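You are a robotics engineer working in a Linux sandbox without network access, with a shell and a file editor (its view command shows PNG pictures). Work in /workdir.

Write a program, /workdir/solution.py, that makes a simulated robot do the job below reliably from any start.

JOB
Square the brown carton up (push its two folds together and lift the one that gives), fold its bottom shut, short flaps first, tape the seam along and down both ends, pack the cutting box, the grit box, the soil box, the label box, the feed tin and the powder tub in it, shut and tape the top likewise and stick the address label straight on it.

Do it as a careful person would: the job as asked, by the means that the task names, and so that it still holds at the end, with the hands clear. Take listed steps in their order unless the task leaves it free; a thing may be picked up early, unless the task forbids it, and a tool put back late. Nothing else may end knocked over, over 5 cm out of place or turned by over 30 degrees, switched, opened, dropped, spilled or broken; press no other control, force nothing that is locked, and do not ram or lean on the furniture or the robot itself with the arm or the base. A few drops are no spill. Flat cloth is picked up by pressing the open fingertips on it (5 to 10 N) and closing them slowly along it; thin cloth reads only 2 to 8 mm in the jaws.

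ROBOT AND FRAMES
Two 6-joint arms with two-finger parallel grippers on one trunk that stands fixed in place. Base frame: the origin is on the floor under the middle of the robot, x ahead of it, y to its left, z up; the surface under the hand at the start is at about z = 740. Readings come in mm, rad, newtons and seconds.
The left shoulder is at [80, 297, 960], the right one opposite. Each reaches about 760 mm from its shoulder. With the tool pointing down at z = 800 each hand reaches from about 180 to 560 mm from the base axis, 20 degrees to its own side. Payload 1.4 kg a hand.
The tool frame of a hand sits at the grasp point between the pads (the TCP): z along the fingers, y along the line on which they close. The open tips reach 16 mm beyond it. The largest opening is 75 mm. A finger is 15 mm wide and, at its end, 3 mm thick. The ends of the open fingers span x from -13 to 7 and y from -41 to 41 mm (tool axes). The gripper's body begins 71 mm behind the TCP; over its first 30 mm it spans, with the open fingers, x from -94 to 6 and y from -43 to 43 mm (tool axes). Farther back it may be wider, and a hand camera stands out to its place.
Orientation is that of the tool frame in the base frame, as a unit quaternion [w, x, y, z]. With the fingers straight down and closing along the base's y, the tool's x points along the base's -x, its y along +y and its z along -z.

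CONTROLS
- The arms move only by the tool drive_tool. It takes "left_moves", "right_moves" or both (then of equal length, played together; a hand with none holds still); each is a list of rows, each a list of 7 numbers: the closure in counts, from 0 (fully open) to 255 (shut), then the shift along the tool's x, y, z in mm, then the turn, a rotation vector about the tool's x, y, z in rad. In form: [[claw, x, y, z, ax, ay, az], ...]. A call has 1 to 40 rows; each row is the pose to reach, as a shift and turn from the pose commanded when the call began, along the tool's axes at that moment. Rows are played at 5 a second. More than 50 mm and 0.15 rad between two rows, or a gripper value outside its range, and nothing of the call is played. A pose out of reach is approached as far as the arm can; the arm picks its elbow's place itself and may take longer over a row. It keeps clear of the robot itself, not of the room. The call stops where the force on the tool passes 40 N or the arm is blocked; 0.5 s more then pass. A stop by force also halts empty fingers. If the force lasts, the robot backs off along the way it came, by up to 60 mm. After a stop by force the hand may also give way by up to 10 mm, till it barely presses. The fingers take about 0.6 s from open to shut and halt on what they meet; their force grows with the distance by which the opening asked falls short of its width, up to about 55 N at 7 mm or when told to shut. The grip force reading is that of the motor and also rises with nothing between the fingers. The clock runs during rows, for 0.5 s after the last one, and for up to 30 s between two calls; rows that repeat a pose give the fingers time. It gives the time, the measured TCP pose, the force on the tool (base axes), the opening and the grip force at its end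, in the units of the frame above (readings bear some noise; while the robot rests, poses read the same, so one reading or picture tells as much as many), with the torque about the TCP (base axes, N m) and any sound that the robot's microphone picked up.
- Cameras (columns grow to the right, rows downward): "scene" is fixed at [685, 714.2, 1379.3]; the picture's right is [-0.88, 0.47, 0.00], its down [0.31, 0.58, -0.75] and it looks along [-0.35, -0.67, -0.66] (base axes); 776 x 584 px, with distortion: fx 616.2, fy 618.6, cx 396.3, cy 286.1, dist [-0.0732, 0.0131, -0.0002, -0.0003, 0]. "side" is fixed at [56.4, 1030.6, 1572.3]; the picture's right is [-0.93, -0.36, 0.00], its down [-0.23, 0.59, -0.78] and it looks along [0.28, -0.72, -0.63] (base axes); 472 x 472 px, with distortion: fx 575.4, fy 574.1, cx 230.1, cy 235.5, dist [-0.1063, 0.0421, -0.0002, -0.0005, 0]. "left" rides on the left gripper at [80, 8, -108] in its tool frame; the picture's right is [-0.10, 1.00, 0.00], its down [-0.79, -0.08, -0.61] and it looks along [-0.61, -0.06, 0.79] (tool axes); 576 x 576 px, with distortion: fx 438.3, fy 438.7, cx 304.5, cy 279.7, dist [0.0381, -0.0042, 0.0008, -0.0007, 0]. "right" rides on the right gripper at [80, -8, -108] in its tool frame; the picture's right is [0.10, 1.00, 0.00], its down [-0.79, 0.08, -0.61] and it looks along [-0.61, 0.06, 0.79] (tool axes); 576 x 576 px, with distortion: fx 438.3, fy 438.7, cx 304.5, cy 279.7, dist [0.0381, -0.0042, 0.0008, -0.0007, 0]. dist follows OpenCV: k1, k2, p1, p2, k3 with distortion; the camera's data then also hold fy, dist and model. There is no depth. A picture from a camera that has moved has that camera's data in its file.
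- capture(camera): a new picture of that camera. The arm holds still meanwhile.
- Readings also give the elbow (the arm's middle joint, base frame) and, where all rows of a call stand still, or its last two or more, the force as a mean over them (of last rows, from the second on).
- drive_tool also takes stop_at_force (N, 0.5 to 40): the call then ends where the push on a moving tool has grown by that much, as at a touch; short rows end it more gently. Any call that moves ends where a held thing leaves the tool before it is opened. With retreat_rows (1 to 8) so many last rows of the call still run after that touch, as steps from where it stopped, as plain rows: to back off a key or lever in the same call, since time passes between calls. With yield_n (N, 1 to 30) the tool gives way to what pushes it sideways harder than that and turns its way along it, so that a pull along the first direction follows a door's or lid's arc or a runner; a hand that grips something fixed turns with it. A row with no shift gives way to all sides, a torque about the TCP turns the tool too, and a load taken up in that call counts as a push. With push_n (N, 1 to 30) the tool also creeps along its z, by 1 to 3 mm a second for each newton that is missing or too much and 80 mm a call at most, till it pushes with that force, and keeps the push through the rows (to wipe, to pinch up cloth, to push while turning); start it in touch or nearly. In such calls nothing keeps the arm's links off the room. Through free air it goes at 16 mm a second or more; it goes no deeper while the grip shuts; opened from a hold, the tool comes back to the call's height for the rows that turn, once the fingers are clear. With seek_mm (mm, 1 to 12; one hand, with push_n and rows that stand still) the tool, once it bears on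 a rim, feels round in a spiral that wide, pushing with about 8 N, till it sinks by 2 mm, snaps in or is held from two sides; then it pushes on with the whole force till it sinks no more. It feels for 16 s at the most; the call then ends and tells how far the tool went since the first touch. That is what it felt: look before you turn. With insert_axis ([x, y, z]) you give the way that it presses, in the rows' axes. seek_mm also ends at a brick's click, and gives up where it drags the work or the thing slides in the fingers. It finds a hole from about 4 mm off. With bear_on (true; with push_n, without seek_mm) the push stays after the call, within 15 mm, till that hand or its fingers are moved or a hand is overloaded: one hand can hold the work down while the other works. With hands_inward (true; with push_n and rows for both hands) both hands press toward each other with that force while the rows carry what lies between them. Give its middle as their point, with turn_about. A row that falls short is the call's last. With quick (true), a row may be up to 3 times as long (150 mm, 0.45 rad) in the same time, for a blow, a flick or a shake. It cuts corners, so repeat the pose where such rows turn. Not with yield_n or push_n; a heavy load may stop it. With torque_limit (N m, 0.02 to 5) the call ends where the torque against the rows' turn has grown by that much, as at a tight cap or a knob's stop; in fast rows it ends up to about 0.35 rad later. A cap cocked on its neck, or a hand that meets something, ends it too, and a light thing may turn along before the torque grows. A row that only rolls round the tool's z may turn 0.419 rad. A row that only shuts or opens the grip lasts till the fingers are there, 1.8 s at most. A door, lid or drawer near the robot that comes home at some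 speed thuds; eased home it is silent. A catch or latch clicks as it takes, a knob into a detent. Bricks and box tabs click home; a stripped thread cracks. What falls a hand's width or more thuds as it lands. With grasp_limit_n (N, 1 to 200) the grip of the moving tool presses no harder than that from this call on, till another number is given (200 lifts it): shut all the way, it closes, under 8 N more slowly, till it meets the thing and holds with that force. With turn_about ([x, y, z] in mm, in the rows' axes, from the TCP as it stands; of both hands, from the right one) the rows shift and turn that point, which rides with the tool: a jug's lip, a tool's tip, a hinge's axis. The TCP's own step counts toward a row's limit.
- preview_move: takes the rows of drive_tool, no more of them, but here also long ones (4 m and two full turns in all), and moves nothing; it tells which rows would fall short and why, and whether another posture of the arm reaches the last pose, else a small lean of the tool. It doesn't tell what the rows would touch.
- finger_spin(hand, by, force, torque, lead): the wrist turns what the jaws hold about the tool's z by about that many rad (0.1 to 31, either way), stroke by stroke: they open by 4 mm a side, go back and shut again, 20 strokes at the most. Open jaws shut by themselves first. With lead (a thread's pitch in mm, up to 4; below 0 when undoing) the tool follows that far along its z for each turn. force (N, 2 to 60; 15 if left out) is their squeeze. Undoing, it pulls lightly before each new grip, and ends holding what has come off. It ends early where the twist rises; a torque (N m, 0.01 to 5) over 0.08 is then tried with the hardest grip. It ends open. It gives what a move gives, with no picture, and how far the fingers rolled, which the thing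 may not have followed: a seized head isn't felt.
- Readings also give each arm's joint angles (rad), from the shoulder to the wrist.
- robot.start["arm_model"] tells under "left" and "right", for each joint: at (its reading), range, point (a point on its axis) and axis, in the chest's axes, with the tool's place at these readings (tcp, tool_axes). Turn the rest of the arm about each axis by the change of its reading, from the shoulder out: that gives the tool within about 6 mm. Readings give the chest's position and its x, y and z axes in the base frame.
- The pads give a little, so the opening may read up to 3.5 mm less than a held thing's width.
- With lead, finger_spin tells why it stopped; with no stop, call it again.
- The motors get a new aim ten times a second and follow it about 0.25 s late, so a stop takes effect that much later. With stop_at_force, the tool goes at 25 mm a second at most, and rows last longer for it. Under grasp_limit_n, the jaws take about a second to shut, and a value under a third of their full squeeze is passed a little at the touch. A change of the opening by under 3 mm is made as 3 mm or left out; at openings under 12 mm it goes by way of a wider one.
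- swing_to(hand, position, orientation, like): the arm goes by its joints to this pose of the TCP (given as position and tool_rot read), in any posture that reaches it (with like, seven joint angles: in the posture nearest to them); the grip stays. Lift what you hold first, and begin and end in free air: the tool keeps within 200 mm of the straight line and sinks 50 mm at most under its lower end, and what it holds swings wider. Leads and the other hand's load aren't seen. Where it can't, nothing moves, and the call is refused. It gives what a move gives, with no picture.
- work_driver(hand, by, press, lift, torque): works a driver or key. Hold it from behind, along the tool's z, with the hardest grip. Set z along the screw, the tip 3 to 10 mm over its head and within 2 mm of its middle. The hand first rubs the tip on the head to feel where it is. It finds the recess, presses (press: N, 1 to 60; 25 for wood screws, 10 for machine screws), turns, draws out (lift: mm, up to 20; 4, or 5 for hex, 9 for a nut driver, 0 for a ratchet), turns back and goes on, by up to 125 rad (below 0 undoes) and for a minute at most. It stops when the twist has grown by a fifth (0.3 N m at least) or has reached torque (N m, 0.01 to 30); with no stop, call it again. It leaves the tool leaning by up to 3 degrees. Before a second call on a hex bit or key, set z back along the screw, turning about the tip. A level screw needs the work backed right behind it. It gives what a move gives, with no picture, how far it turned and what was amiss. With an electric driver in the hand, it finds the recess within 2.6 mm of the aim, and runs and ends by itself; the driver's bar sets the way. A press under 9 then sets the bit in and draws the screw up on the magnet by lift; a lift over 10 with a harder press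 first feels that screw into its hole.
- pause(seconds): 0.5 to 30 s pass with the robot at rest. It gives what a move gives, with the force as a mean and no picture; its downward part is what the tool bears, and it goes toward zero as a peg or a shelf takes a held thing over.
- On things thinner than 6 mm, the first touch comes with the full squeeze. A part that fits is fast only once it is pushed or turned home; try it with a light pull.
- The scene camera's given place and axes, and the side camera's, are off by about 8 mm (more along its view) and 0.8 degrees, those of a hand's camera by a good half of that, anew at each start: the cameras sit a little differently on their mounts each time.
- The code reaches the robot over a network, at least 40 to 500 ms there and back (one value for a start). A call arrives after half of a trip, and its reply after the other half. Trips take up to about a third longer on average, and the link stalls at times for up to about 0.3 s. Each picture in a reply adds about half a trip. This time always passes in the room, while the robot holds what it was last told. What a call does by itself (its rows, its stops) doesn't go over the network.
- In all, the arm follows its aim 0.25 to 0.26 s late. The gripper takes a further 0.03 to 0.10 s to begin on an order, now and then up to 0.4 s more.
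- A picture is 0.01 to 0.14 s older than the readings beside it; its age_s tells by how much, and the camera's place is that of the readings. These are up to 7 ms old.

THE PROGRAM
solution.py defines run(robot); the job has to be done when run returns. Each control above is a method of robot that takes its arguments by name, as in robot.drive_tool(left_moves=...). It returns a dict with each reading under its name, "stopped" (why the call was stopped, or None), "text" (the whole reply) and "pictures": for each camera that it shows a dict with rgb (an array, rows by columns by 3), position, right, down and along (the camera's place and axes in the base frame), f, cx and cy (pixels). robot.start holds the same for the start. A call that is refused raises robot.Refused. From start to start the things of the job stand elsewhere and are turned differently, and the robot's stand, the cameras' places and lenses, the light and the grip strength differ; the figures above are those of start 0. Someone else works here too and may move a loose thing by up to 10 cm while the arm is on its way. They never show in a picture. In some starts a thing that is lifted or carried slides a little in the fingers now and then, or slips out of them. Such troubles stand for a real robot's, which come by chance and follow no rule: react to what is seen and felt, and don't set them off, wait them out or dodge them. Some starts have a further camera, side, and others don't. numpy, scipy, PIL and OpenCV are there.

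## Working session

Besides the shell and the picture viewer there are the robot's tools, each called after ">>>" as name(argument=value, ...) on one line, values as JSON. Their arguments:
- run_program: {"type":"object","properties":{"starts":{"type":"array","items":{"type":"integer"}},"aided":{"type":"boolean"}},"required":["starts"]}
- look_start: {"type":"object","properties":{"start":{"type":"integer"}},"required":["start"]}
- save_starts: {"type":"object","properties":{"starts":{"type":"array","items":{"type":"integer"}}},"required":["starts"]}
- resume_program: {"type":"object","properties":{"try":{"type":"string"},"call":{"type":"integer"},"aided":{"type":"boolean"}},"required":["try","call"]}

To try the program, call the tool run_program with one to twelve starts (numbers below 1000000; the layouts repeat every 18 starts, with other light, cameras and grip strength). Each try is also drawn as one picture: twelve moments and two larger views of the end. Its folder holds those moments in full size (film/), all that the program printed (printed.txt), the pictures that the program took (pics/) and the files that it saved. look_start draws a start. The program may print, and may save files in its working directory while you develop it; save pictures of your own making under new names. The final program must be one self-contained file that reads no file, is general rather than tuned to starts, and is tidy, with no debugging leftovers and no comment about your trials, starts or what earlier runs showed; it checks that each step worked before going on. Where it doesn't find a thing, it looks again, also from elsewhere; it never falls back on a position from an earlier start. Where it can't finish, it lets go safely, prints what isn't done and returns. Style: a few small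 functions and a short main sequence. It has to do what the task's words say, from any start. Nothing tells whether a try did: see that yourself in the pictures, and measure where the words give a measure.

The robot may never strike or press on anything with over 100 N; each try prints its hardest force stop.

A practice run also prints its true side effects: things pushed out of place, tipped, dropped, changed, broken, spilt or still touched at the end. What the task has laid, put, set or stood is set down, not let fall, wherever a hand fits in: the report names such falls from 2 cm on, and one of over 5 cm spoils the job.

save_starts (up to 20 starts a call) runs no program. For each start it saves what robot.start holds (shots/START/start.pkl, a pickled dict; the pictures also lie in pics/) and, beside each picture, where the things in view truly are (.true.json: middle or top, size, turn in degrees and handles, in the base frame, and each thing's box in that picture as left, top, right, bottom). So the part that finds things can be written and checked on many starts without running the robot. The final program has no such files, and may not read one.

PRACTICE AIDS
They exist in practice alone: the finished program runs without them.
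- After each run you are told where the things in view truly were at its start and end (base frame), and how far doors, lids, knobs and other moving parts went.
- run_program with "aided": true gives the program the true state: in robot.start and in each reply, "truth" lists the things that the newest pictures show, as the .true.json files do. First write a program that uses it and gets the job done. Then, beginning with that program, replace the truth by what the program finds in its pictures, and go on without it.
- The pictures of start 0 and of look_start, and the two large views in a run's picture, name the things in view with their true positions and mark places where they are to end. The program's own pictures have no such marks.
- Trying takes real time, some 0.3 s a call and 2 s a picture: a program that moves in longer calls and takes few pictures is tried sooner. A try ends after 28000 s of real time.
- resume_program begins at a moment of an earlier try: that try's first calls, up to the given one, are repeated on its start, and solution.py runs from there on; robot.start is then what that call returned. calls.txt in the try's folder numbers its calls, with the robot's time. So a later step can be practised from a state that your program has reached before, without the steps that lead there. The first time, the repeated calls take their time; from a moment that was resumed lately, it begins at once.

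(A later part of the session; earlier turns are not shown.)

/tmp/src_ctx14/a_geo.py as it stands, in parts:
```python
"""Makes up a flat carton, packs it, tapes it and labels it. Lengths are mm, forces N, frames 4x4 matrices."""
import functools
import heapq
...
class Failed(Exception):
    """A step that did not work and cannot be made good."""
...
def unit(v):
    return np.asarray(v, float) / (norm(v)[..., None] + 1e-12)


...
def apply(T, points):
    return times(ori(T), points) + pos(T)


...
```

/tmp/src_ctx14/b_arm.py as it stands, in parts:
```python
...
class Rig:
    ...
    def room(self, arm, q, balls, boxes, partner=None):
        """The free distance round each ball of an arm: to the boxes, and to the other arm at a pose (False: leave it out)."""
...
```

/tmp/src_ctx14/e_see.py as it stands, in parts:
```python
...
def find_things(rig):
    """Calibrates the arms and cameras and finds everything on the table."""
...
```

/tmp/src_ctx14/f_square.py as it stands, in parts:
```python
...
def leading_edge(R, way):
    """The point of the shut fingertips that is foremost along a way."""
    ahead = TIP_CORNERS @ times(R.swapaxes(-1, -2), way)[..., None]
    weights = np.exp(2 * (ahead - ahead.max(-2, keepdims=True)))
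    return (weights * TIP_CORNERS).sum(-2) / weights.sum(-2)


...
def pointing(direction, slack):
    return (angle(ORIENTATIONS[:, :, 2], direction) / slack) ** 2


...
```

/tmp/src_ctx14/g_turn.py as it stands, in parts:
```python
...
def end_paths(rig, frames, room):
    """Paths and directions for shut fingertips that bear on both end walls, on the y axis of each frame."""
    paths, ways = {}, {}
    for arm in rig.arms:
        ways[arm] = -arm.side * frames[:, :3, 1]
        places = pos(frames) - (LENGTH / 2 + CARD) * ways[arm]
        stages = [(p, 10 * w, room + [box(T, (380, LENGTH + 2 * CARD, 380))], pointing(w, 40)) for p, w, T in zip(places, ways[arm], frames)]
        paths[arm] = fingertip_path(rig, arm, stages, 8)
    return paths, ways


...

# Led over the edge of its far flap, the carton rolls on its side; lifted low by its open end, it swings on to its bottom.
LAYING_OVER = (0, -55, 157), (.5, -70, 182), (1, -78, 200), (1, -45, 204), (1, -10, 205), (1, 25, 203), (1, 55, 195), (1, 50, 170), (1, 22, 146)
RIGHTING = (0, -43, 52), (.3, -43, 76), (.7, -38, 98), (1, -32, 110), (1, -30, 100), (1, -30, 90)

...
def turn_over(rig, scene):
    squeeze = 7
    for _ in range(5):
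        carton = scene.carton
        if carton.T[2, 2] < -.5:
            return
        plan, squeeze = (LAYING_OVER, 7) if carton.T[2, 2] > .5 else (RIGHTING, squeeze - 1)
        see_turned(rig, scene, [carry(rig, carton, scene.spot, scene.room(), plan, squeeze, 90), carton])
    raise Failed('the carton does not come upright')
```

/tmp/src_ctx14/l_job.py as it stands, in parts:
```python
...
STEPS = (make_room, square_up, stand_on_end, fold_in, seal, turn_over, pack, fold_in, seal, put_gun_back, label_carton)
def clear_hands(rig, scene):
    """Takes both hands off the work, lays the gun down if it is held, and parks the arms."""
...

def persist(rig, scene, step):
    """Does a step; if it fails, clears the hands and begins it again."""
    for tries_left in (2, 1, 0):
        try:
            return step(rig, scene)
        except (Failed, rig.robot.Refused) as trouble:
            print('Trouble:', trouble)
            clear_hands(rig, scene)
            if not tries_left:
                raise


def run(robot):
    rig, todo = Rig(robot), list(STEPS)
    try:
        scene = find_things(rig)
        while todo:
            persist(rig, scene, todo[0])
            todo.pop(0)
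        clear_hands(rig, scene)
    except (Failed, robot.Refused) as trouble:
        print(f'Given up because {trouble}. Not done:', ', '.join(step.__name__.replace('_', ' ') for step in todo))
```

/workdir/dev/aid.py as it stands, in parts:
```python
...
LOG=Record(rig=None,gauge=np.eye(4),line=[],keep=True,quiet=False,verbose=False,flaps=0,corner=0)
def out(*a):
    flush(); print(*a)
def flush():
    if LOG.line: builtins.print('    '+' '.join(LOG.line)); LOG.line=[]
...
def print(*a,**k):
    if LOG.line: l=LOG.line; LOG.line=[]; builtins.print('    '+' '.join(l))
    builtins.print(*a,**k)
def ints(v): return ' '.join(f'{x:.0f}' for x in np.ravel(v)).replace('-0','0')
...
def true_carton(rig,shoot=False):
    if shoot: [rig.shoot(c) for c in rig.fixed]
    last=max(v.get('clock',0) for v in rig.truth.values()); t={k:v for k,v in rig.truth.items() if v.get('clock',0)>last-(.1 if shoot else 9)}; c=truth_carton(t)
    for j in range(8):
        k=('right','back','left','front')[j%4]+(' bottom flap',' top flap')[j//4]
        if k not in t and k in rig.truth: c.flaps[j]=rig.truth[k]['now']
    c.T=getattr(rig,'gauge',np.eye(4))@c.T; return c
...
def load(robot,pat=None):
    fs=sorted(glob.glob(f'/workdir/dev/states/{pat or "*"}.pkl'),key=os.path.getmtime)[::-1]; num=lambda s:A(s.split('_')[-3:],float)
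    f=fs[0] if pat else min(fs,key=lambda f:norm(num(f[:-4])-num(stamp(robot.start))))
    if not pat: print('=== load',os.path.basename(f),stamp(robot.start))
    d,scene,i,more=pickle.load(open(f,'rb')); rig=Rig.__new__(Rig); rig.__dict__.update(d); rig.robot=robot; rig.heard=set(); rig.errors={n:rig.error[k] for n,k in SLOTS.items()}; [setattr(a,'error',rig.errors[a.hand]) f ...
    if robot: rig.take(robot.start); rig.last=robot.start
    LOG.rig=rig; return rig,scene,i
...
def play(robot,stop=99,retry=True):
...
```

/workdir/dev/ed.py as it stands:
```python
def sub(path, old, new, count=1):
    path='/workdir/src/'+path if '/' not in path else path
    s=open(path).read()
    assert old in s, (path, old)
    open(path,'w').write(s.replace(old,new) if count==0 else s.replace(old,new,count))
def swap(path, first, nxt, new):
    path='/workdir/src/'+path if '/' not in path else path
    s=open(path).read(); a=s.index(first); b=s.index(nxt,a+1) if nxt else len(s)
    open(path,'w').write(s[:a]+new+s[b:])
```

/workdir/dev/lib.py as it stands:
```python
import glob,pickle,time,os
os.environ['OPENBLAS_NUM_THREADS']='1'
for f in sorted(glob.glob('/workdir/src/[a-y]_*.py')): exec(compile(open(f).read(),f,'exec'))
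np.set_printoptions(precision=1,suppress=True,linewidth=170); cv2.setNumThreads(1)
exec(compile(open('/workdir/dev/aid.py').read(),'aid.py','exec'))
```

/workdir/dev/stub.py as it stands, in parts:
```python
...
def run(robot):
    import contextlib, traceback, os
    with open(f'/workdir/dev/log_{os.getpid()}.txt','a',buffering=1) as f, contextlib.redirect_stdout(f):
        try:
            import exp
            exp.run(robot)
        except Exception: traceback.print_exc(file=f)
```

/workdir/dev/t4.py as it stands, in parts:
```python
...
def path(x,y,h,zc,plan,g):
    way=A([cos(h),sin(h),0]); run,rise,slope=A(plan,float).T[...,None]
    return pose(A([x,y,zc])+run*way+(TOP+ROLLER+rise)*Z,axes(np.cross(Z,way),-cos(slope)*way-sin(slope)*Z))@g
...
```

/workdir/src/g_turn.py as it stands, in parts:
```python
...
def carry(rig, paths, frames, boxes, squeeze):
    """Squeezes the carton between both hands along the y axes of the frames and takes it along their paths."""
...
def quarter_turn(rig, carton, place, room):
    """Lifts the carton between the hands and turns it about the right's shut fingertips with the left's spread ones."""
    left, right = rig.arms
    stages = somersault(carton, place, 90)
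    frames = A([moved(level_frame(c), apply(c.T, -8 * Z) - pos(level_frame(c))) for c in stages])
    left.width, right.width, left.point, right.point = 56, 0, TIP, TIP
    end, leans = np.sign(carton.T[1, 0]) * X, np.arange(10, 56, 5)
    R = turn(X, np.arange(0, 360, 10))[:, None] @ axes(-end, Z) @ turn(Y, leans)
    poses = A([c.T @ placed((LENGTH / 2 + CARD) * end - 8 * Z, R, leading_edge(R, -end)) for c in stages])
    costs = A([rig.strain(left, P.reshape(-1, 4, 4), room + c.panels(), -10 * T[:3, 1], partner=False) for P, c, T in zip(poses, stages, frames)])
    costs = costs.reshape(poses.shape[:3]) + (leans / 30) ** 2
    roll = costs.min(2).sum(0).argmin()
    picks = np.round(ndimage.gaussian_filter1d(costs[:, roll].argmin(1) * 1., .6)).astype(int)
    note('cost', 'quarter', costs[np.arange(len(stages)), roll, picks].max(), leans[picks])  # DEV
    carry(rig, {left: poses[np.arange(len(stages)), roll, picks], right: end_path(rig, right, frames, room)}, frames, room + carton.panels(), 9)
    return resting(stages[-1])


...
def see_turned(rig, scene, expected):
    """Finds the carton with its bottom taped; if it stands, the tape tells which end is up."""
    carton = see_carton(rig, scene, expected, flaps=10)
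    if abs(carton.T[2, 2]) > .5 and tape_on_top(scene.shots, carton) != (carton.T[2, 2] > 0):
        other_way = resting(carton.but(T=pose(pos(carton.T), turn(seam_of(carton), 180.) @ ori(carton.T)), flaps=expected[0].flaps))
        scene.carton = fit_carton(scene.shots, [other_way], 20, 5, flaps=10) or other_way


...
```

```bash
cd /workdir; cat dev/log*.txt | cut -c1-330
```

```text
=== load 04-2274_5_238_450.80_299.5_503.1.pkl 450.80_298.2_502.7
(0.35, 0.5) 37 48 80 ; 13 87 48 ;
-0@137 yaw-1 tilt-1 | -120 -6 2 e2 1 -2 F-1 11 -1 | 121 -4 -4 e-4 6 -6 F1 -10 -1
19@160 yaw-2 tilt-1 | -120 -8 2 e3 1 -3 F-2 6 -4 | 122 -3 -4 e-2 6 -5 F-2 -5 -2
22@165 yaw-2 tilt-3 | -120 -10 2 e4 1 -2 F1 12 -2 | 122 -4 -3 e-1 6 0 F-3 -2 -2
(0, 0.6) -1 61 79 ; 10 85 51 ;
-0@137 yaw-0 tilt-0 | -121 -1 6 e1 -1 3 F0 10 1 | 121 -2 1 e-1 4 -1 F3 -13 0
0@160 yaw-0 tilt-1 | -120 -2 7 e1 0 -2 F0 9 -4 | 122 -2 2 e-1 5 -1 F1 -10 -2
0@162 yaw-0 tilt-2 | -120 -1 6 e2 1 -2 F0 7 -2 | 122 -2 1 e-1 6 1 F-5 0 -2
(-0.35, 0.5) -35 -50 79 ; 10 85 51 ;
-0@136 yaw1 tilt0 | -121 -5 4 e1 -1 0 F0 11 -1 | 121 -3 2 e-2 4 -2 F3 -13 0
17@156 yaw1 tilt0 | -120 -7 5 e1 -1 -2 F1 7 -4 | 121 -3 3 e-2 5 -6 F-1 -9 -3
16@163 yaw0 tilt-2 | -120 -7 4 e2 -1 -1 F1 10 -2 | 122 -3 2 e-1 4 1 F1 -10 0
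(-0.35, 0) -39 -2 92 ; 8 85 52 ;
0@136 yaw2 tilt-0 | -121 -7 1 e2 -1 -2 F0 11 0 | 121 -3 -1 e-3 4 -5 F3 -13 0
7@154 yaw3 tilt-4 | -120 -14 17 e1 -1 -2 F1 9 -3 | 122 -2 0 e-2 3 -2 F4 -12 -1
7@155 yaw3 tilt-4 | -120 -15 16 e2 0 -3 F0 9 -4 | 122 -2 -1 e-3 4 -3 F-2 -8 0
(-0.6, 0) -57 -1 82 ; 32 -74 59 ;
-0@136 yaw3 tilt0 | -121 1 4 e1 -1 1 F1 10 2 | 122 -1 2 e0 3 -2 F1 -12 -2
-0@158 yaw3 tilt-0 | -121 1 5 e1 -1 -3 F1 7 -3 | 122 -1 2 e0 3 -5 F1 -13 -3
0@159 yaw3 tilt-1 | -121 1 5 e1 0 -4 F1 8 -3 | 122 -1 2 e-1 4 -6 F0 -8 -3
```

```bash
cd /workdir; sed -i 's/np.arange(10, 56, 5)/np.arange(42, 56, 4)/' src/g_turn.py; cat > dev/exp.py <<'E'
from lib import *
import lib
def run(robot):
    rig,scene,i=load(robot); LOG.quiet=True; _move=Rig.move; n=[0]
    def state(s,forces):
        t=true_carton(rig,True); L=scene.spot; R=ori(L).T@ori(t.T); p=ori(L).T@(pos(t.T)-pos(L)); sx=R[:,0]*np.sign(R[1,0])
        tips=[apply(inv(t.T),apply(a.T,leading_edge(ori(a.T),unit(forces[a])))) for a in rig.arms]
        out(f'{np.degrees(np.arctan2(R[0,2],R[2,2])):.0f}@{p[0]:.0f},{p[1]:.0f},{p[2]-TABLE:.0f} yaw{57*sx[0]:.0f} tilt{57*sx[2]:.0f}',*[f'| {ints(q)} e{ints(ori(L).T@a.ahead)} F{ints(ori(L).T@a.felt)}' for a,q in zip(rig.arms,tips)],ints(100*t.T[:3,0]@ori(rig.left.T)))
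    def move(s,paths,forces=None,**k):
        r=_move(s,paths,forces,**k)
        if len(paths)==2 and forces and k.get('speed') in (30,50): state(s,{a:np.reshape(f,(-1,3))[-1] for a,f in forces.items()})
        return r
    Rig.move=move
    for _ in range(2):
        carton=scene.carton
        if carton.T[2,2]<-.5: break
        see_turned(rig, scene, [quarter_turn(rig, carton, scene.spot, scene.room()), carton]); flush()
E
rm -f dev/log*
```

```text
(no output)
```

>>> resume_program(try="118_start4", call=238, aided=true)

```text
start 4: the program ran to its end; ended at 530 s after 66 calls; force stops 0; side effects: none; picture: runs/126_start4/film.png
truly, at the start (base frame, mm): brown carton middle [427.0, -56.0, 742.0], turned -83.0 degrees; cutting box middle [509.0, 241.0, 760.0], turned 22.0 degrees; brown carton inside top [383.0, -62.0, 828.0], turned -83.0 degrees; grit box middle [430.0, 145.0, 759.0], turned 157.0 degrees; soil box middle [635.0, 305.0, 760.0], turned -121.0 degrees; label box middle [516.0, 332.0, 752.0], turned -4.0 degrees; feed tin middle [683.0, 80.0, 759.0], turned 33.0 degrees; powder tub middle [594.0, 162.0, 760.0], turned 90.0 degrees; address label middle [814.0, -263.0, 815.0], turned -83.0 degrees; brown carton left bottom flap middle [333.0, -33.0, 749.0], turned to 0.0 degrees (shut 90.0, open 0.0); brown carton front bottom flap middle [334.0, -68.0, 742.0], turned to 0.0 degrees (shut 90.0, open 0.0); brown carton left wall middle [422.0, -21.0, 749.0], turned to 2.0 degrees (shut 90.0, open 0.0); brown carton back bottom flap middle [356.0, -237.0, 752.0], turned to 0.0 degrees (shut 90.0, open 0.0); brown carton right bottom flap middle [364.0, -271.0, 745.0], turned to -0.0 degrees (shut 90.0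, open 0.0); brown carton back wall middle [449.0, -225.0, 752.0], turned to 178.0 degrees (shut 90.0, open 0.0); brown carton left top flap middle [512.0, -10.0, 749.0], turned to 0.0 degrees (shut 90.0, open 0.0)
truly, at the end (base frame, mm): brown carton middle [437.0, -58.0, 915.0], turned -40.0 degrees; cutting box middle [509.0, 241.0, 760.0], turned 22.0 degrees; brown carton inside top [466.0, -24.0, 829.0], turned -40.0 degrees; grit box middle [403.0, 159.0, 759.0], turned -179.0 degrees; soil box middle [635.0, 305.0, 760.0], turned -121.0 degrees; label box middle [516.0, 332.0, 752.0], turned -4.0 degrees; feed tin middle [683.0, 80.0, 759.0], turned 33.0 degrees; powder tub middle [594.0, 162.0, 760.0], turned 90.0 degrees; address label middle [814.0, -263.0, 815.0], turned -83.0 degrees; brown carton front top flap middle [377.0, -129.0, 915.0], turned to 0.0 degrees (shut 90.0, open 0.0); brown carton left wall middle [342.0, 23.0, 829.0], turned to 92.1 degrees (shut 90.0, open 0.0); brown carton left bottom flap middle [404.0, 30.0, 827.0], turned to 91.6 degrees (shut 90.0, open 0.0); brown carton left top flap middle [285.0, -46.0, 828.0], turned to 1.3 degrees (shut 90.0, open 0.0); brown carton front bottom flap middle [470.0, -19.0, 872.0], turned to 90.2 degrees (shut 90.0, open 0.0); brown carton right top flap middle [469.0, -203.0, 829.0], turned to -0.0 degrees (shut 90.0, open 0.0); brown carton back bottom flap middle [465.0, -15.0, 785.0], turned to 90.2 degrees (shut 90.0, open 0.0)
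truly, parts that move: brown carton left bottom flap turns from 90 (shut) to 0 (open) degrees: 0 at the start, 0 to 93.6 on the way, 91.6 at the end; brown carton front bottom flap turns from 90 (shut) to 0 (open) degrees: 0 at the start, 0 to 90.3 on the way, 90.2 at the end; brown carton left wall turns from 90 (shut) to 0 (open) degrees: 2 at the start, 2 to 92.1 on the way, 92.1 at the end; brown carton back bottom flap turns from 90 (shut) to 0 (open) degrees: 0 at the start, 0 to 90.3 on the way, 90.2 at the end; brown carton right bottom flap turns from 90 (shut) to 0 (open) degrees: -0 at the start, -0 to 91.5 on the way, 89.9 at the end; brown carton back wall turns from 90 (shut) to 0 (open) degrees: 178 at the start, 87.9 to 178 on the way, 87.9 at the end; brown carton left top flap turns from 90 (shut) to 0 (open) degrees: 0 at the start, 0 to 1.5 on the way, 1.3 at the end; brown carton right wall turns from 90 (shut) to 0 (open) degrees: 92.1 at the start, 92.1 to 92.1 on the way, 92.1 at the end
```

```bash
cd /workdir; cat dev/log*.txt | cut -c1-330
```

```text
=== load 04-2274_5_238_450.80_299.5_503.1.pkl 450.80_298.2_502.7
    quarter:6(42 42 42 42 42 46 50) tip:6
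-0@3,-5,137 yaw-1 tilt-0 | -121 -5 -8 e1 -1 0 F-1 11 0 | 121 0 -9 e-2 3 0 F2 -10 -1 -67 -4 74
6@6,-4,154 yaw-1 tilt-4 | -120 -11 8 e2 -1 -2 F0 10 -3 | 121 0 -8 e-1 4 -2 F0 -8 -3 -73 -3 69
52@7,-4,168 yaw-2 tilt-5 | -119 -27 6 e0 -1 -1 F-2 8 -1 | 122 -2 -7 e1 3 -5 F-1 -5 -3 -73 -3 68
59@1,-3,169 yaw-2 tilt-5 | -120 -23 6 e0 -1 0 F-1 8 4 | 122 -3 -7 e-1 3 -7 F3 -11 -1 -71 -4 70
59@-1,-2,152 yaw-1 tilt-4 | -120 -18 5 e1 -2 1 F-1 9 2 | 122 -3 -6 e-1 2 -5 F4 -12 -1 -69 -5 72
80@-0,-2,109 yaw-0 tilt-4 | -121 -16 -3 e2 -3 0 F-1 11 2 | 121 -5 -7 e0 1 -2 F-1 -8 0 -72 -5 69
90@2,-1,89 yaw1 tilt-0 | -123 3 -11 e3 -3 -2 F0 11 2 | 121 -4 -8 e-2 1 3 F1 -8 2 -74 -4 67
    c271(423 -59 h136 k92)
    quarter:8(42 42 42 42 42 42 42)
90@3,-1,89 yaw1 tilt-0 | -122 -2 -5 e0 -1 1 F0 10 0 | 120 6 -10 e-2 4 -6 F0 -12 -2 -67 2 75
90@7,-2,107 yaw3 tilt-5 | -121 -21 -12 e1 -2 0 F1 9 -3 | 121 7 -10 e-1 3 -6 F0 -7 -3 -73 1 68
90@5,-1,123 yaw1 tilt-6 | -120 -23 -9 e0 -1 0 F0 8 -2 | 121 6 -10 e-1 3 -6 F1 -12 -3 -74 -1 67
89@4,-0,126 yaw-0 tilt-6 | -120 -21 -5 e0 -1 2 F0 8 2 | 121 7 -10 e-1 3 -5 F-1 -7 -1 -74 -2 67
89@4,0,115 yaw-2 tilt-6 | -120 -15 -1 e-1 -1 1 F-1 7 1 | 121 7 -10 e0 4 -1 F0 -6 0 -74 -4 67
89@8,-3,94 yaw-2 tilt-3 | -122 -9 -1 e2 -3 10 F-1 13 8 | 120 8 -11 e1 1 1 F-2 -4 2 -70 -1 72
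90@10,-6,88 yaw-2 tilt-0 | -126 18 -6 e1 -4 18 F-1 9 6 | 120 18 -10 e5 -3 12 F-1 -7 3 -70 7 72
  c304 at 430 -56 h140 k92 f[90 90 92 90 0 0 1 0] | guess -8 -4 -36 r90 | seen 3 1 0 r0 k1 q77/4
```

```bash
cd /workdir; sed -i 's/np.arange(42, 56, 4)/np.arange(10, 56, 5)/' src/g_turn.py; rm -f dev/log*
```

```text
(no output)
```

>>> resume_program(try="116_start5", call=278, aided=true)

```text
start 5: the program ran to its end; ended at 621 s after 68 calls; force stops 0; side effects: none; picture: runs/127_start5/film.png
truly, at the start (base frame, mm): brown carton middle [450.0, -51.0, 742.0], turned -115.0 degrees; cutting box middle [375.0, 316.0, 760.0], turned -102.0 degrees; brown carton inside top [410.0, -32.0, 828.0], turned -115.0 degrees; grit box middle [418.0, 154.0, 759.0], turned 144.0 degrees; soil box middle [567.0, 254.0, 760.0], turned 174.0 degrees; label box middle [483.0, 375.0, 752.0], turned -17.0 degrees; feed tin middle [619.0, 29.0, 759.0], turned 3.0 degrees; powder tub middle [556.0, 147.0, 760.0], turned 39.0 degrees; address label middle [745.0, -257.0, 815.0], turned -80.0 degrees; brown carton back bottom flap middle [293.0, -165.0, 752.0], turned to 0.0 degrees (shut 90.0, open 0.0); brown carton front bottom flap middle [365.0, -11.0, 742.0], turned to 0.0 degrees (shut 90.0, open 0.0); brown carton right bottom flap middle [282.0, -198.0, 745.0], turned to -0.0 degrees (shut 90.0, open 0.0); brown carton left bottom flap middle [384.0, 19.0, 749.0], turned to 0.0 degrees (shut 90.0, open 0.0); brown carton back wall middle [378.0, -205.0, 752.0], turned to 178.0 degrees (shut 90.0, open 0.0); brown carton right wall middle [363.0, -237.0, 745.0], turned to 2.0 degrees (shut 90.0, open 0.0); brown carton left wall middle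 [465.0, -19.0, 749.0], turned to 2.0 degrees (shut 90.0, open 0.0)
truly, at the end (base frame, mm): brown carton middle [435.0, -59.0, 915.0], turned -43.0 degrees; cutting box middle [375.0, 316.0, 760.0], turned -102.0 degrees; brown carton inside top [465.0, -26.0, 829.0], turned -43.0 degrees; grit box middle [417.0, 155.0, 759.0], turned 145.0 degrees; soil box middle [567.0, 254.0, 760.0], turned 174.0 degrees; label box middle [483.0, 375.0, 752.0], turned -17.0 degrees; feed tin middle [455.0, 238.0, 759.0], turned 64.0 degrees; powder tub middle [556.0, 147.0, 760.0], turned 39.0 degrees; address label middle [745.0, -257.0, 815.0], turned -80.0 degrees; brown carton front top flap middle [371.0, -127.0, 915.0], turned to 0.8 degrees (shut 90.0, open 0.0); brown carton left wall middle [344.0, 27.0, 829.0], turned to 92.1 degrees (shut 90.0, open 0.0); brown carton left bottom flap middle [406.0, 31.0, 827.0], turned to 91.7 degrees (shut 90.0, open 0.0); brown carton left top flap middle [283.0, -39.0, 828.0], turned to 1.0 degrees (shut 90.0, open 0.0); brown carton front bottom flap middle [469.0, -22.0, 872.0], turned to 90.2 degrees (shut 90.0, open 0.0); brown carton right top flap middle [460.0, -205.0, 829.0], turned to -0.0 degrees (shut 90.0, open 0.0); brown carton back top flap middle [366.0, -123.0, 743.0], turned to 1.2 degrees (shut 90.0, open 0.0)
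truly, parts that move: brown carton back bottom flap turns from 90 (shut) to 0 (open) degrees: 0 at the start, 0 to 90.4 on the way, 90.1 at the end; brown carton front bottom flap turns from 90 (shut) to 0 (open) degrees: 0 at the start, 0 to 90.3 on the way, 90.2 at the end; brown carton right bottom flap turns from 90 (shut) to 0 (open) degrees: -0 at the start, -0 to 91.4 on the way, 89.9 at the end; brown carton left bottom flap turns from 90 (shut) to 0 (open) degrees: 0 at the start, 0 to 94 on the way, 91.7 at the end; brown carton back wall turns from 90 (shut) to 0 (open) degrees: 178 at the start, 87.9 to 178 on the way, 87.9 at the end; brown carton right wall turns from 90 (shut) to 0 (open) degrees: 2 at the start, 2 to 92.1 on the way, 92.1 at the end; brown carton left wall turns from 90 (shut) to 0 (open) degrees: 2 at the start, 2 to 92.1 on the way, 92.1 at the end; brown carton right top flap turns from 90 (shut) to 0 (open) degrees: -0 at the start, -0 to -0 on the way, -0 at the end
```

```bash
cd /workdir; cat dev/log*.txt | cut -c1-330
```

```text
=== load 05-1048_5_278_534.90_287.8_490.6.pkl 534.90_287.8_490.7
    quarter:3(35 25 15 20 30 35 35)
-0@5,8,136 yaw-1 tilt-0 | -118 -2 -5 e2 -3 3 F1 11 0 | 122 1 -10 e-1 3 -2 F2 -12 0 -58 -3 82
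8@9,10,153 yaw1 tilt-3 | -118 -12 8 e2 0 0 F-1 7 -1 | 123 1 -9 e-2 5 -6 F2 -10 -2 -50 -2 87
28@7,9,177 yaw1 tilt-6 | -117 -15 9 e5 1 0 F-1 6 -1 | 124 1 -8 e-2 5 -2 F-2 -5 -3 -37 -3 93
43@2,6,172 yaw0 tilt-6 | -117 -21 8 e2 1 -2 F0 10 -4 | 124 1 -7 e-3 6 -5 F3 -12 0 -44 -4 90
46@4,1,162 yaw1 tilt-2 | -119 -12 -6 e4 -2 2 F-1 11 0 | 123 1 -7 e0 2 -3 F-1 -5 0 -50 -5 87
87@-5,0,105 yaw-2 tilt-6 | -119 -23 1 e2 -1 0 F-1 11 1 | 123 -1 -7 e0 3 -1 F-2 -5 -1 -64 -5 77
90@2,1,89 yaw1 tilt-0 | -120 2 -12 e3 -1 -1 F0 11 4 | 122 -1 -7 e-1 4 2 F0 -7 1 -56 -3 83
    c313(412 -58 h137 k92)
    quarter:5(40 35 25 25 35 40 40)
90@-0,1,89 yaw0 tilt0 | -119 -3 0 e1 -4 3 F2 11 0 | 120 2 -7 e0 4 -2 F0 -11 -2 -62 1 78
87@3,2,104 yaw3 tilt-5 | -118 -26 -8 e1 -2 2 F0 6 -1 | 121 2 -7 e-1 5 -5 F0 -8 -2 -64 2 77
81@3,1,119 yaw2 tilt-6 | -118 -28 -4 e2 -2 2 F-1 4 -2 | 121 2 -6 e-1 5 -5 F0 -7 -2 -52 -1 86
81@0,-0,121 yaw0 tilt-7 | -118 -25 2 e2 -2 1 F0 7 1 | 121 3 -7 e-2 5 -3 F-1 -7 -1 -52 -3 85
86@3,-2,111 yaw-1 tilt-7 | -119 -23 0 e2 -3 3 F-2 11 0 | 121 3 -7 e0 3 1 F-1 -7 0 -65 -4 76
90@7,-0,91 yaw0 tilt-1 | -120 2 -5 e4 -3 -1 F-1 10 4 | 120 3 -7 e-1 4 1 F-1 -8 2 -63 -4 77
90@11,-1,88 yaw1 tilt-0 | -122 30 -12 e4 -2 -2 F0 10 2 | 119 15 -5 e3 4 14 F-1 -9 4 -62 -4 78
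  c346 at 420 -53 h137 k92 f[90 90 92 90 0 1 1 1] | guess -8 -7 -35 r90 | seen 2 0 0 r0 k-0 q65/4
```

```bash
cd /workdir; cp src/g_turn.py /tmp/g_turn_spread.py; cp /tmp/src_ctx14/g_turn.py src/g_turn.py; cat > /tmp/e.py <<'E'
import sys; sys.path.insert(0,'/workdir/dev')
from ed import *
sub('g_turn.py','''    """Paths and directions for shut fingertips that bear on both end walls, on the y axis of each frame."""''','''    """Paths and directions for shut fingertips that bear with one outer edge on the end walls, on the y axis of each frame."""''')
sub('g_turn.py','''        stages = [(p, 10 * w, room + [box(T, (380, LENGTH + 2 * CARD, 380))], pointing(w, 40)) for p, w, T in zip(places, ways[arm], frames)]
''','''        liking = [pointing(w, 40) + (np.maximum(0, .55 - np.abs(ORIENTATIONS[:, :, 1] @ w)) / .04) ** 2 for w in ways[arm]]
        stages = [(p, 10 * w, room + [box(T, (380, LENGTH + 2 * CARD, 380))], like) for p, w, T, like in zip(places, ways[arm], frames, liking)]
''')
swap('g_turn.py','# Led over','RIGHTING =','''# Lifted by its near side, the carton swings on to the far one; lifted low by its open end, it swings on to its bottom.
LAYING_OVER = (0, -68, 136), (.4, -58, 165), (.8, -40, 195), (1, -25, 222), (1, -20, 222), (1, -15, 182), (1, 0, 154)
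''')
E
python3 /tmp/e.py; cat > dev/exp.py <<'E'
from lib import *
import lib
def run(robot):
    rig,scene,i=load(robot); LOG.quiet=True; _move=Rig.move; n=[0]
    def state(s,forces):
        t=true_carton(rig,True); L=scene.spot; R=ori(L).T@ori(t.T); p=ori(L).T@(pos(t.T)-pos(L)); sx=R[:,0]*np.sign(R[1,0])
        tips=[apply(inv(t.T),apply(a.T,leading_edge(ori(a.T),unit(forces[a])))) for a in rig.arms]
        out(f'{np.degrees(np.arctan2(R[0,2],R[2,2])):.0f}@{p[0]:.0f},{p[1]:.0f},{p[2]-TABLE:.0f} yaw{57*sx[0]:.0f} tilt{57*sx[2]:.0f}',*[f'| {ints(q)} e{ints(ori(L).T@a.ahead)} F{ints(ori(L).T@a.felt)}' for a,q in zip(rig.arms,tips)],ints(100*t.T[:3,0]@ori(rig.left.T)))
    def move(s,paths,forces=None,**k):
        r=_move(s,paths,forces,**k)
        if len(paths)==2 and forces and k.get('speed') in (30,50): state(s,{a:np.reshape(f,(-1,3))[-1] for a,f in forces.items()})
        return r
    Rig.move=move
    for _ in range(2):
        carton=scene.carton
        if carton.T[2,2]<-.5: break
        plan, squeeze = (LAYING_OVER, 8) if carton.T[2, 2] > .5 else (RIGHTING, 7)
        see_turned(rig, scene, [carry(rig, carton, scene.spot, scene.room(), plan, squeeze, 90), carton]); flush()
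E
rm -f dev/log*
```

```text
(no output)
```

>>> resume_program(try="116_start5", call=278, aided=true)

```text
start 5: the program ran to its end; ended at 608 s after 63 calls; force stops 0; side effects: none; picture: runs/128_start5/film.png
truly, at the start (base frame, mm): brown carton middle [450.0, -51.0, 742.0], turned -115.0 degrees; cutting box middle [375.0, 316.0, 760.0], turned -102.0 degrees; brown carton inside top [410.0, -32.0, 828.0], turned -115.0 degrees; grit box middle [418.0, 154.0, 759.0], turned 144.0 degrees; soil box middle [567.0, 254.0, 760.0], turned 174.0 degrees; label box middle [483.0, 375.0, 752.0], turned -17.0 degrees; feed tin middle [619.0, 29.0, 759.0], turned 3.0 degrees; powder tub middle [556.0, 147.0, 760.0], turned 39.0 degrees; address label middle [745.0, -257.0, 815.0], turned -80.0 degrees; brown carton back bottom flap middle [293.0, -165.0, 752.0], turned to 0.0 degrees (shut 90.0, open 0.0); brown carton front bottom flap middle [365.0, -11.0, 742.0], turned to 0.0 degrees (shut 90.0, open 0.0); brown carton right bottom flap middle [282.0, -198.0, 745.0], turned to -0.0 degrees (shut 90.0, open 0.0); brown carton left bottom flap middle [384.0, 19.0, 749.0], turned to 0.0 degrees (shut 90.0, open 0.0); brown carton back wall middle [378.0, -205.0, 752.0], turned to 178.0 degrees (shut 90.0, open 0.0); brown carton right wall middle [363.0, -237.0, 745.0], turned to 2.0 degrees (shut 90.0, open 0.0); brown carton left wall middle [465.0, -19.0, 749.0], turned to 2.0 degrees (shut 90.0, open 0.0)
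truly, at the end (base frame, mm): brown carton middle [487.0, 8.0, 792.0], turned -39.0 degrees; cutting box middle [375.0, 316.0, 760.0], turned -102.0 degrees; brown carton inside top [432.0, -60.0, 748.0], turned -39.0 degrees; grit box middle [417.0, 155.0, 759.0], turned 145.0 degrees; soil box middle [567.0, 254.0, 760.0], turned 174.0 degrees; label box middle [483.0, 375.0, 752.0], turned -17.0 degrees; feed tin middle [455.0, 238.0, 759.0], turned 64.0 degrees; powder tub middle [556.0, 147.0, 760.0], turned 39.0 degrees; address label middle [745.0, -257.0, 815.0], turned -80.0 degrees; brown carton left top flap middle [336.0, 18.0, 882.0], turned to 1.0 degrees (shut 90.0, open 0.0); brown carton back top flap middle [373.0, -123.0, 886.0], turned to 0.5 degrees (shut 90.0, open 0.0); brown carton left wall middle [335.0, 19.0, 792.0], turned to 92.1 degrees (shut 90.0, open 0.0); brown carton front top flap middle [487.0, 7.0, 886.0], turned to 0.8 degrees (shut 90.0, open 0.0); brown carton back wall middle [373.0, -123.0, 792.0], turned to 87.9 degrees (shut 90.0, open 0.0); brown carton right top flap middle [525.0, -134.0, 882.0], turned to 0.0 degrees (shut 90.0, open 0.0); brown carton left bottom flap middle [368.0, -10.0, 746.0], turned to 90.0 degrees (shut 90.0, open 0.0)
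truly, parts that move: brown carton back bottom flap turns from 90 (shut) to 0 (open) degrees: 0 at the start, 0 to 90.4 on the way, 90.2 at the end; brown carton front bottom flap turns from 90 (shut) to 0 (open) degrees: 0 at the start, 0 to 90.3 on the way, 90.2 at the end; brown carton right bottom flap turns from 90 (shut) to 0 (open) degrees: -0 at the start, -0 to 91.4 on the way, 89.9 at the end; brown carton left bottom flap turns from 90 (shut) to 0 (open) degrees: 0 at the start, 0 to 94 on the way, 90 at the end; brown carton back wall turns from 90 (shut) to 0 (open) degrees: 178 at the start, 87.9 to 178 on the way, 87.9 at the end; brown carton right wall turns from 90 (shut) to 0 (open) degrees: 2 at the start, 2 to 92.1 on the way, 92.1 at the end; brown carton left wall turns from 90 (shut) to 0 (open) degrees: 2 at the start, 2 to 92.1 on the way, 92.1 at the end; brown carton right top flap turns from 90 (shut) to 0 (open) degrees: -0 at the start, -0 to -0 on the way, 0 at the end
```

```bash
cd /workdir; cat dev/log*.txt | cut -c1-330
```

```text
=== load 05-1048_5_278_534.90_287.8_490.6.pkl 534.90_287.8_490.7
    tip:10
0@3,10,136 yaw-2 tilt0 | -115 -66 2 e2 -3 3 F1 9 1 | 125 -68 -1 e-2 3 0 F0 -8 0 -17 56 81
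11@10,11,151 yaw-2 tilt0 | -115 -67 4 e1 -2 3 F-1 6 -4 | 126 -68 0 e-1 4 -1 F0 -7 -2 -17 55 82
28@20,7,163 yaw-0 tilt-0 | -115 -69 5 e2 -3 5 F-1 8 -2 | 127 -68 0 e-1 3 0 F-3 -3 -1 -19 54 82
62@9,6,163 yaw0 tilt-3 | -114 -70 -2 e1 0 -1 F0 5 -4 | 127 -64 -5 e-1 5 1 F-3 -3 -1 -24 56 79
88@-21,4,146 yaw-0 tilt-3 | -114 -79 5 e2 0 -1 F0 7 -4 | 127 -71 2 e-1 5 1 F-5 -1 -2 -24 56 79
83@-9,3,108 yaw-1 tilt-2 | -115 -78 4 e1 -1 -1 F-1 8 1 | 126 -70 1 e0 5 0 F1 -8 1 -22 57 79
90@-6,0,88 yaw-1 tilt-0 | -115 -77 4 e-4 -6 11 F-1 9 4 | 125 -69 1 e-2 1 4 F-2 -4 2 -16 55 82
    c311(408 -64 h139 k92)
90@-5,0,90 yaw-1 tilt-1 | -120 35 -38 e3 -3 2 F0 7 2 | 119 42 -43 e-2 5 -3 F0 -7 -2 -5 75 66
104@3,2,99 yaw-1 tilt-0 | -120 33 -39 e1 -2 1 F1 8 -3 | 119 42 -43 e-3 6 -6 F1 -7 -2 -5 75 66
126@17,0,103 yaw-2 tilt-1 | -120 31 -42 e0 -4 4 F-1 6 -3 | 119 41 -43 e-1 4 -4 F1 -10 -2 -4 75 66
-174@-0,1,62 yaw-2 tilt1 | -120 32 -45 e0 -5 4 F-1 6 -3 | 120 42 -45 e-2 3 -5 F-1 -3 -1 -2 74 67
-178@6,1,58 yaw-3 tilt-1 | -120 32 -45 e-1 -4 5 F-2 5 1 | 119 42 -44 e0 3 1 F-2 -4 1 -2 76 65
-180@8,0,52 yaw-3 tilt-0 | -120 31 -42 e-2 -6 9 F1 7 4 | 119 43 -43 e2 1 5 F0 -5 2 0 75 66
    c341
```

```bash
cd /workdir; cat > /tmp/e.py <<'E'
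import sys; sys.path.insert(0,'/workdir/dev')
from ed import *
sub('g_turn.py','np.maximum(0, .55 -','np.maximum(0, .6 -')
swap('g_turn.py','LAYING_OVER =','RIGHTING =','''LAYING_OVER = (0, -62, 141), (.4, -54, 168), (.8, -40, 195), (1, -25, 216), (1, -20, 216), (1, -12, 182), (1, 5, 150)
''')
sub('g_turn.py','''    squeeze = 7
    for _ in range(5):''','''    for attempt in range(5):''')
sub('g_turn.py','''        plan, squeeze = (LAYING_OVER, 7) if carton.T[2, 2] > .5 else (RIGHTING, squeeze - 1)''','''        plan, squeeze = (LAYING_OVER, 9) if carton.T[2, 2] > .5 else (RIGHTING, 8 - attempt)''')
swap('l_job.py','def persist',None,'''def persist(rig, scene, step):
    """Does a step; if it fails, clears the hands and begins it again."""
    for attempt in range(3):
        try:
            if attempt:
                clear_hands(rig, scene)
            return step(rig, scene)
        except (Failed, rig.robot.Refused) as trouble:
            print('Trouble:', trouble)
    raise Failed(f'"{title(step)}" failed three times')


def title(step):
    return step.__name__.replace('_', ' ')


def run(robot):
    rig, scene, todo = Rig(robot), None, list(STEPS)
    try:
        scene = find_things(rig)
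        while todo:
            persist(rig, scene, todo[0])
            todo.pop(0)
    except (Failed, robot.Refused) as trouble:
        print(f'Given up because {trouble}. Not done:', ', '.join(map(title, todo)))
    if scene:
        with contextlib.suppress(Failed):
            persist(rig, scene, clear_hands)
''')
sub('a_geo.py','import functools','import contextlib\nimport functools')
E
python3 /tmp/e.py; cat > dev/exp.py <<'E'
from lib import *
def run(robot): play(robot, retry=False)
E
rm -f dev/log* dev/looks/*
```

```text
(no output)
```

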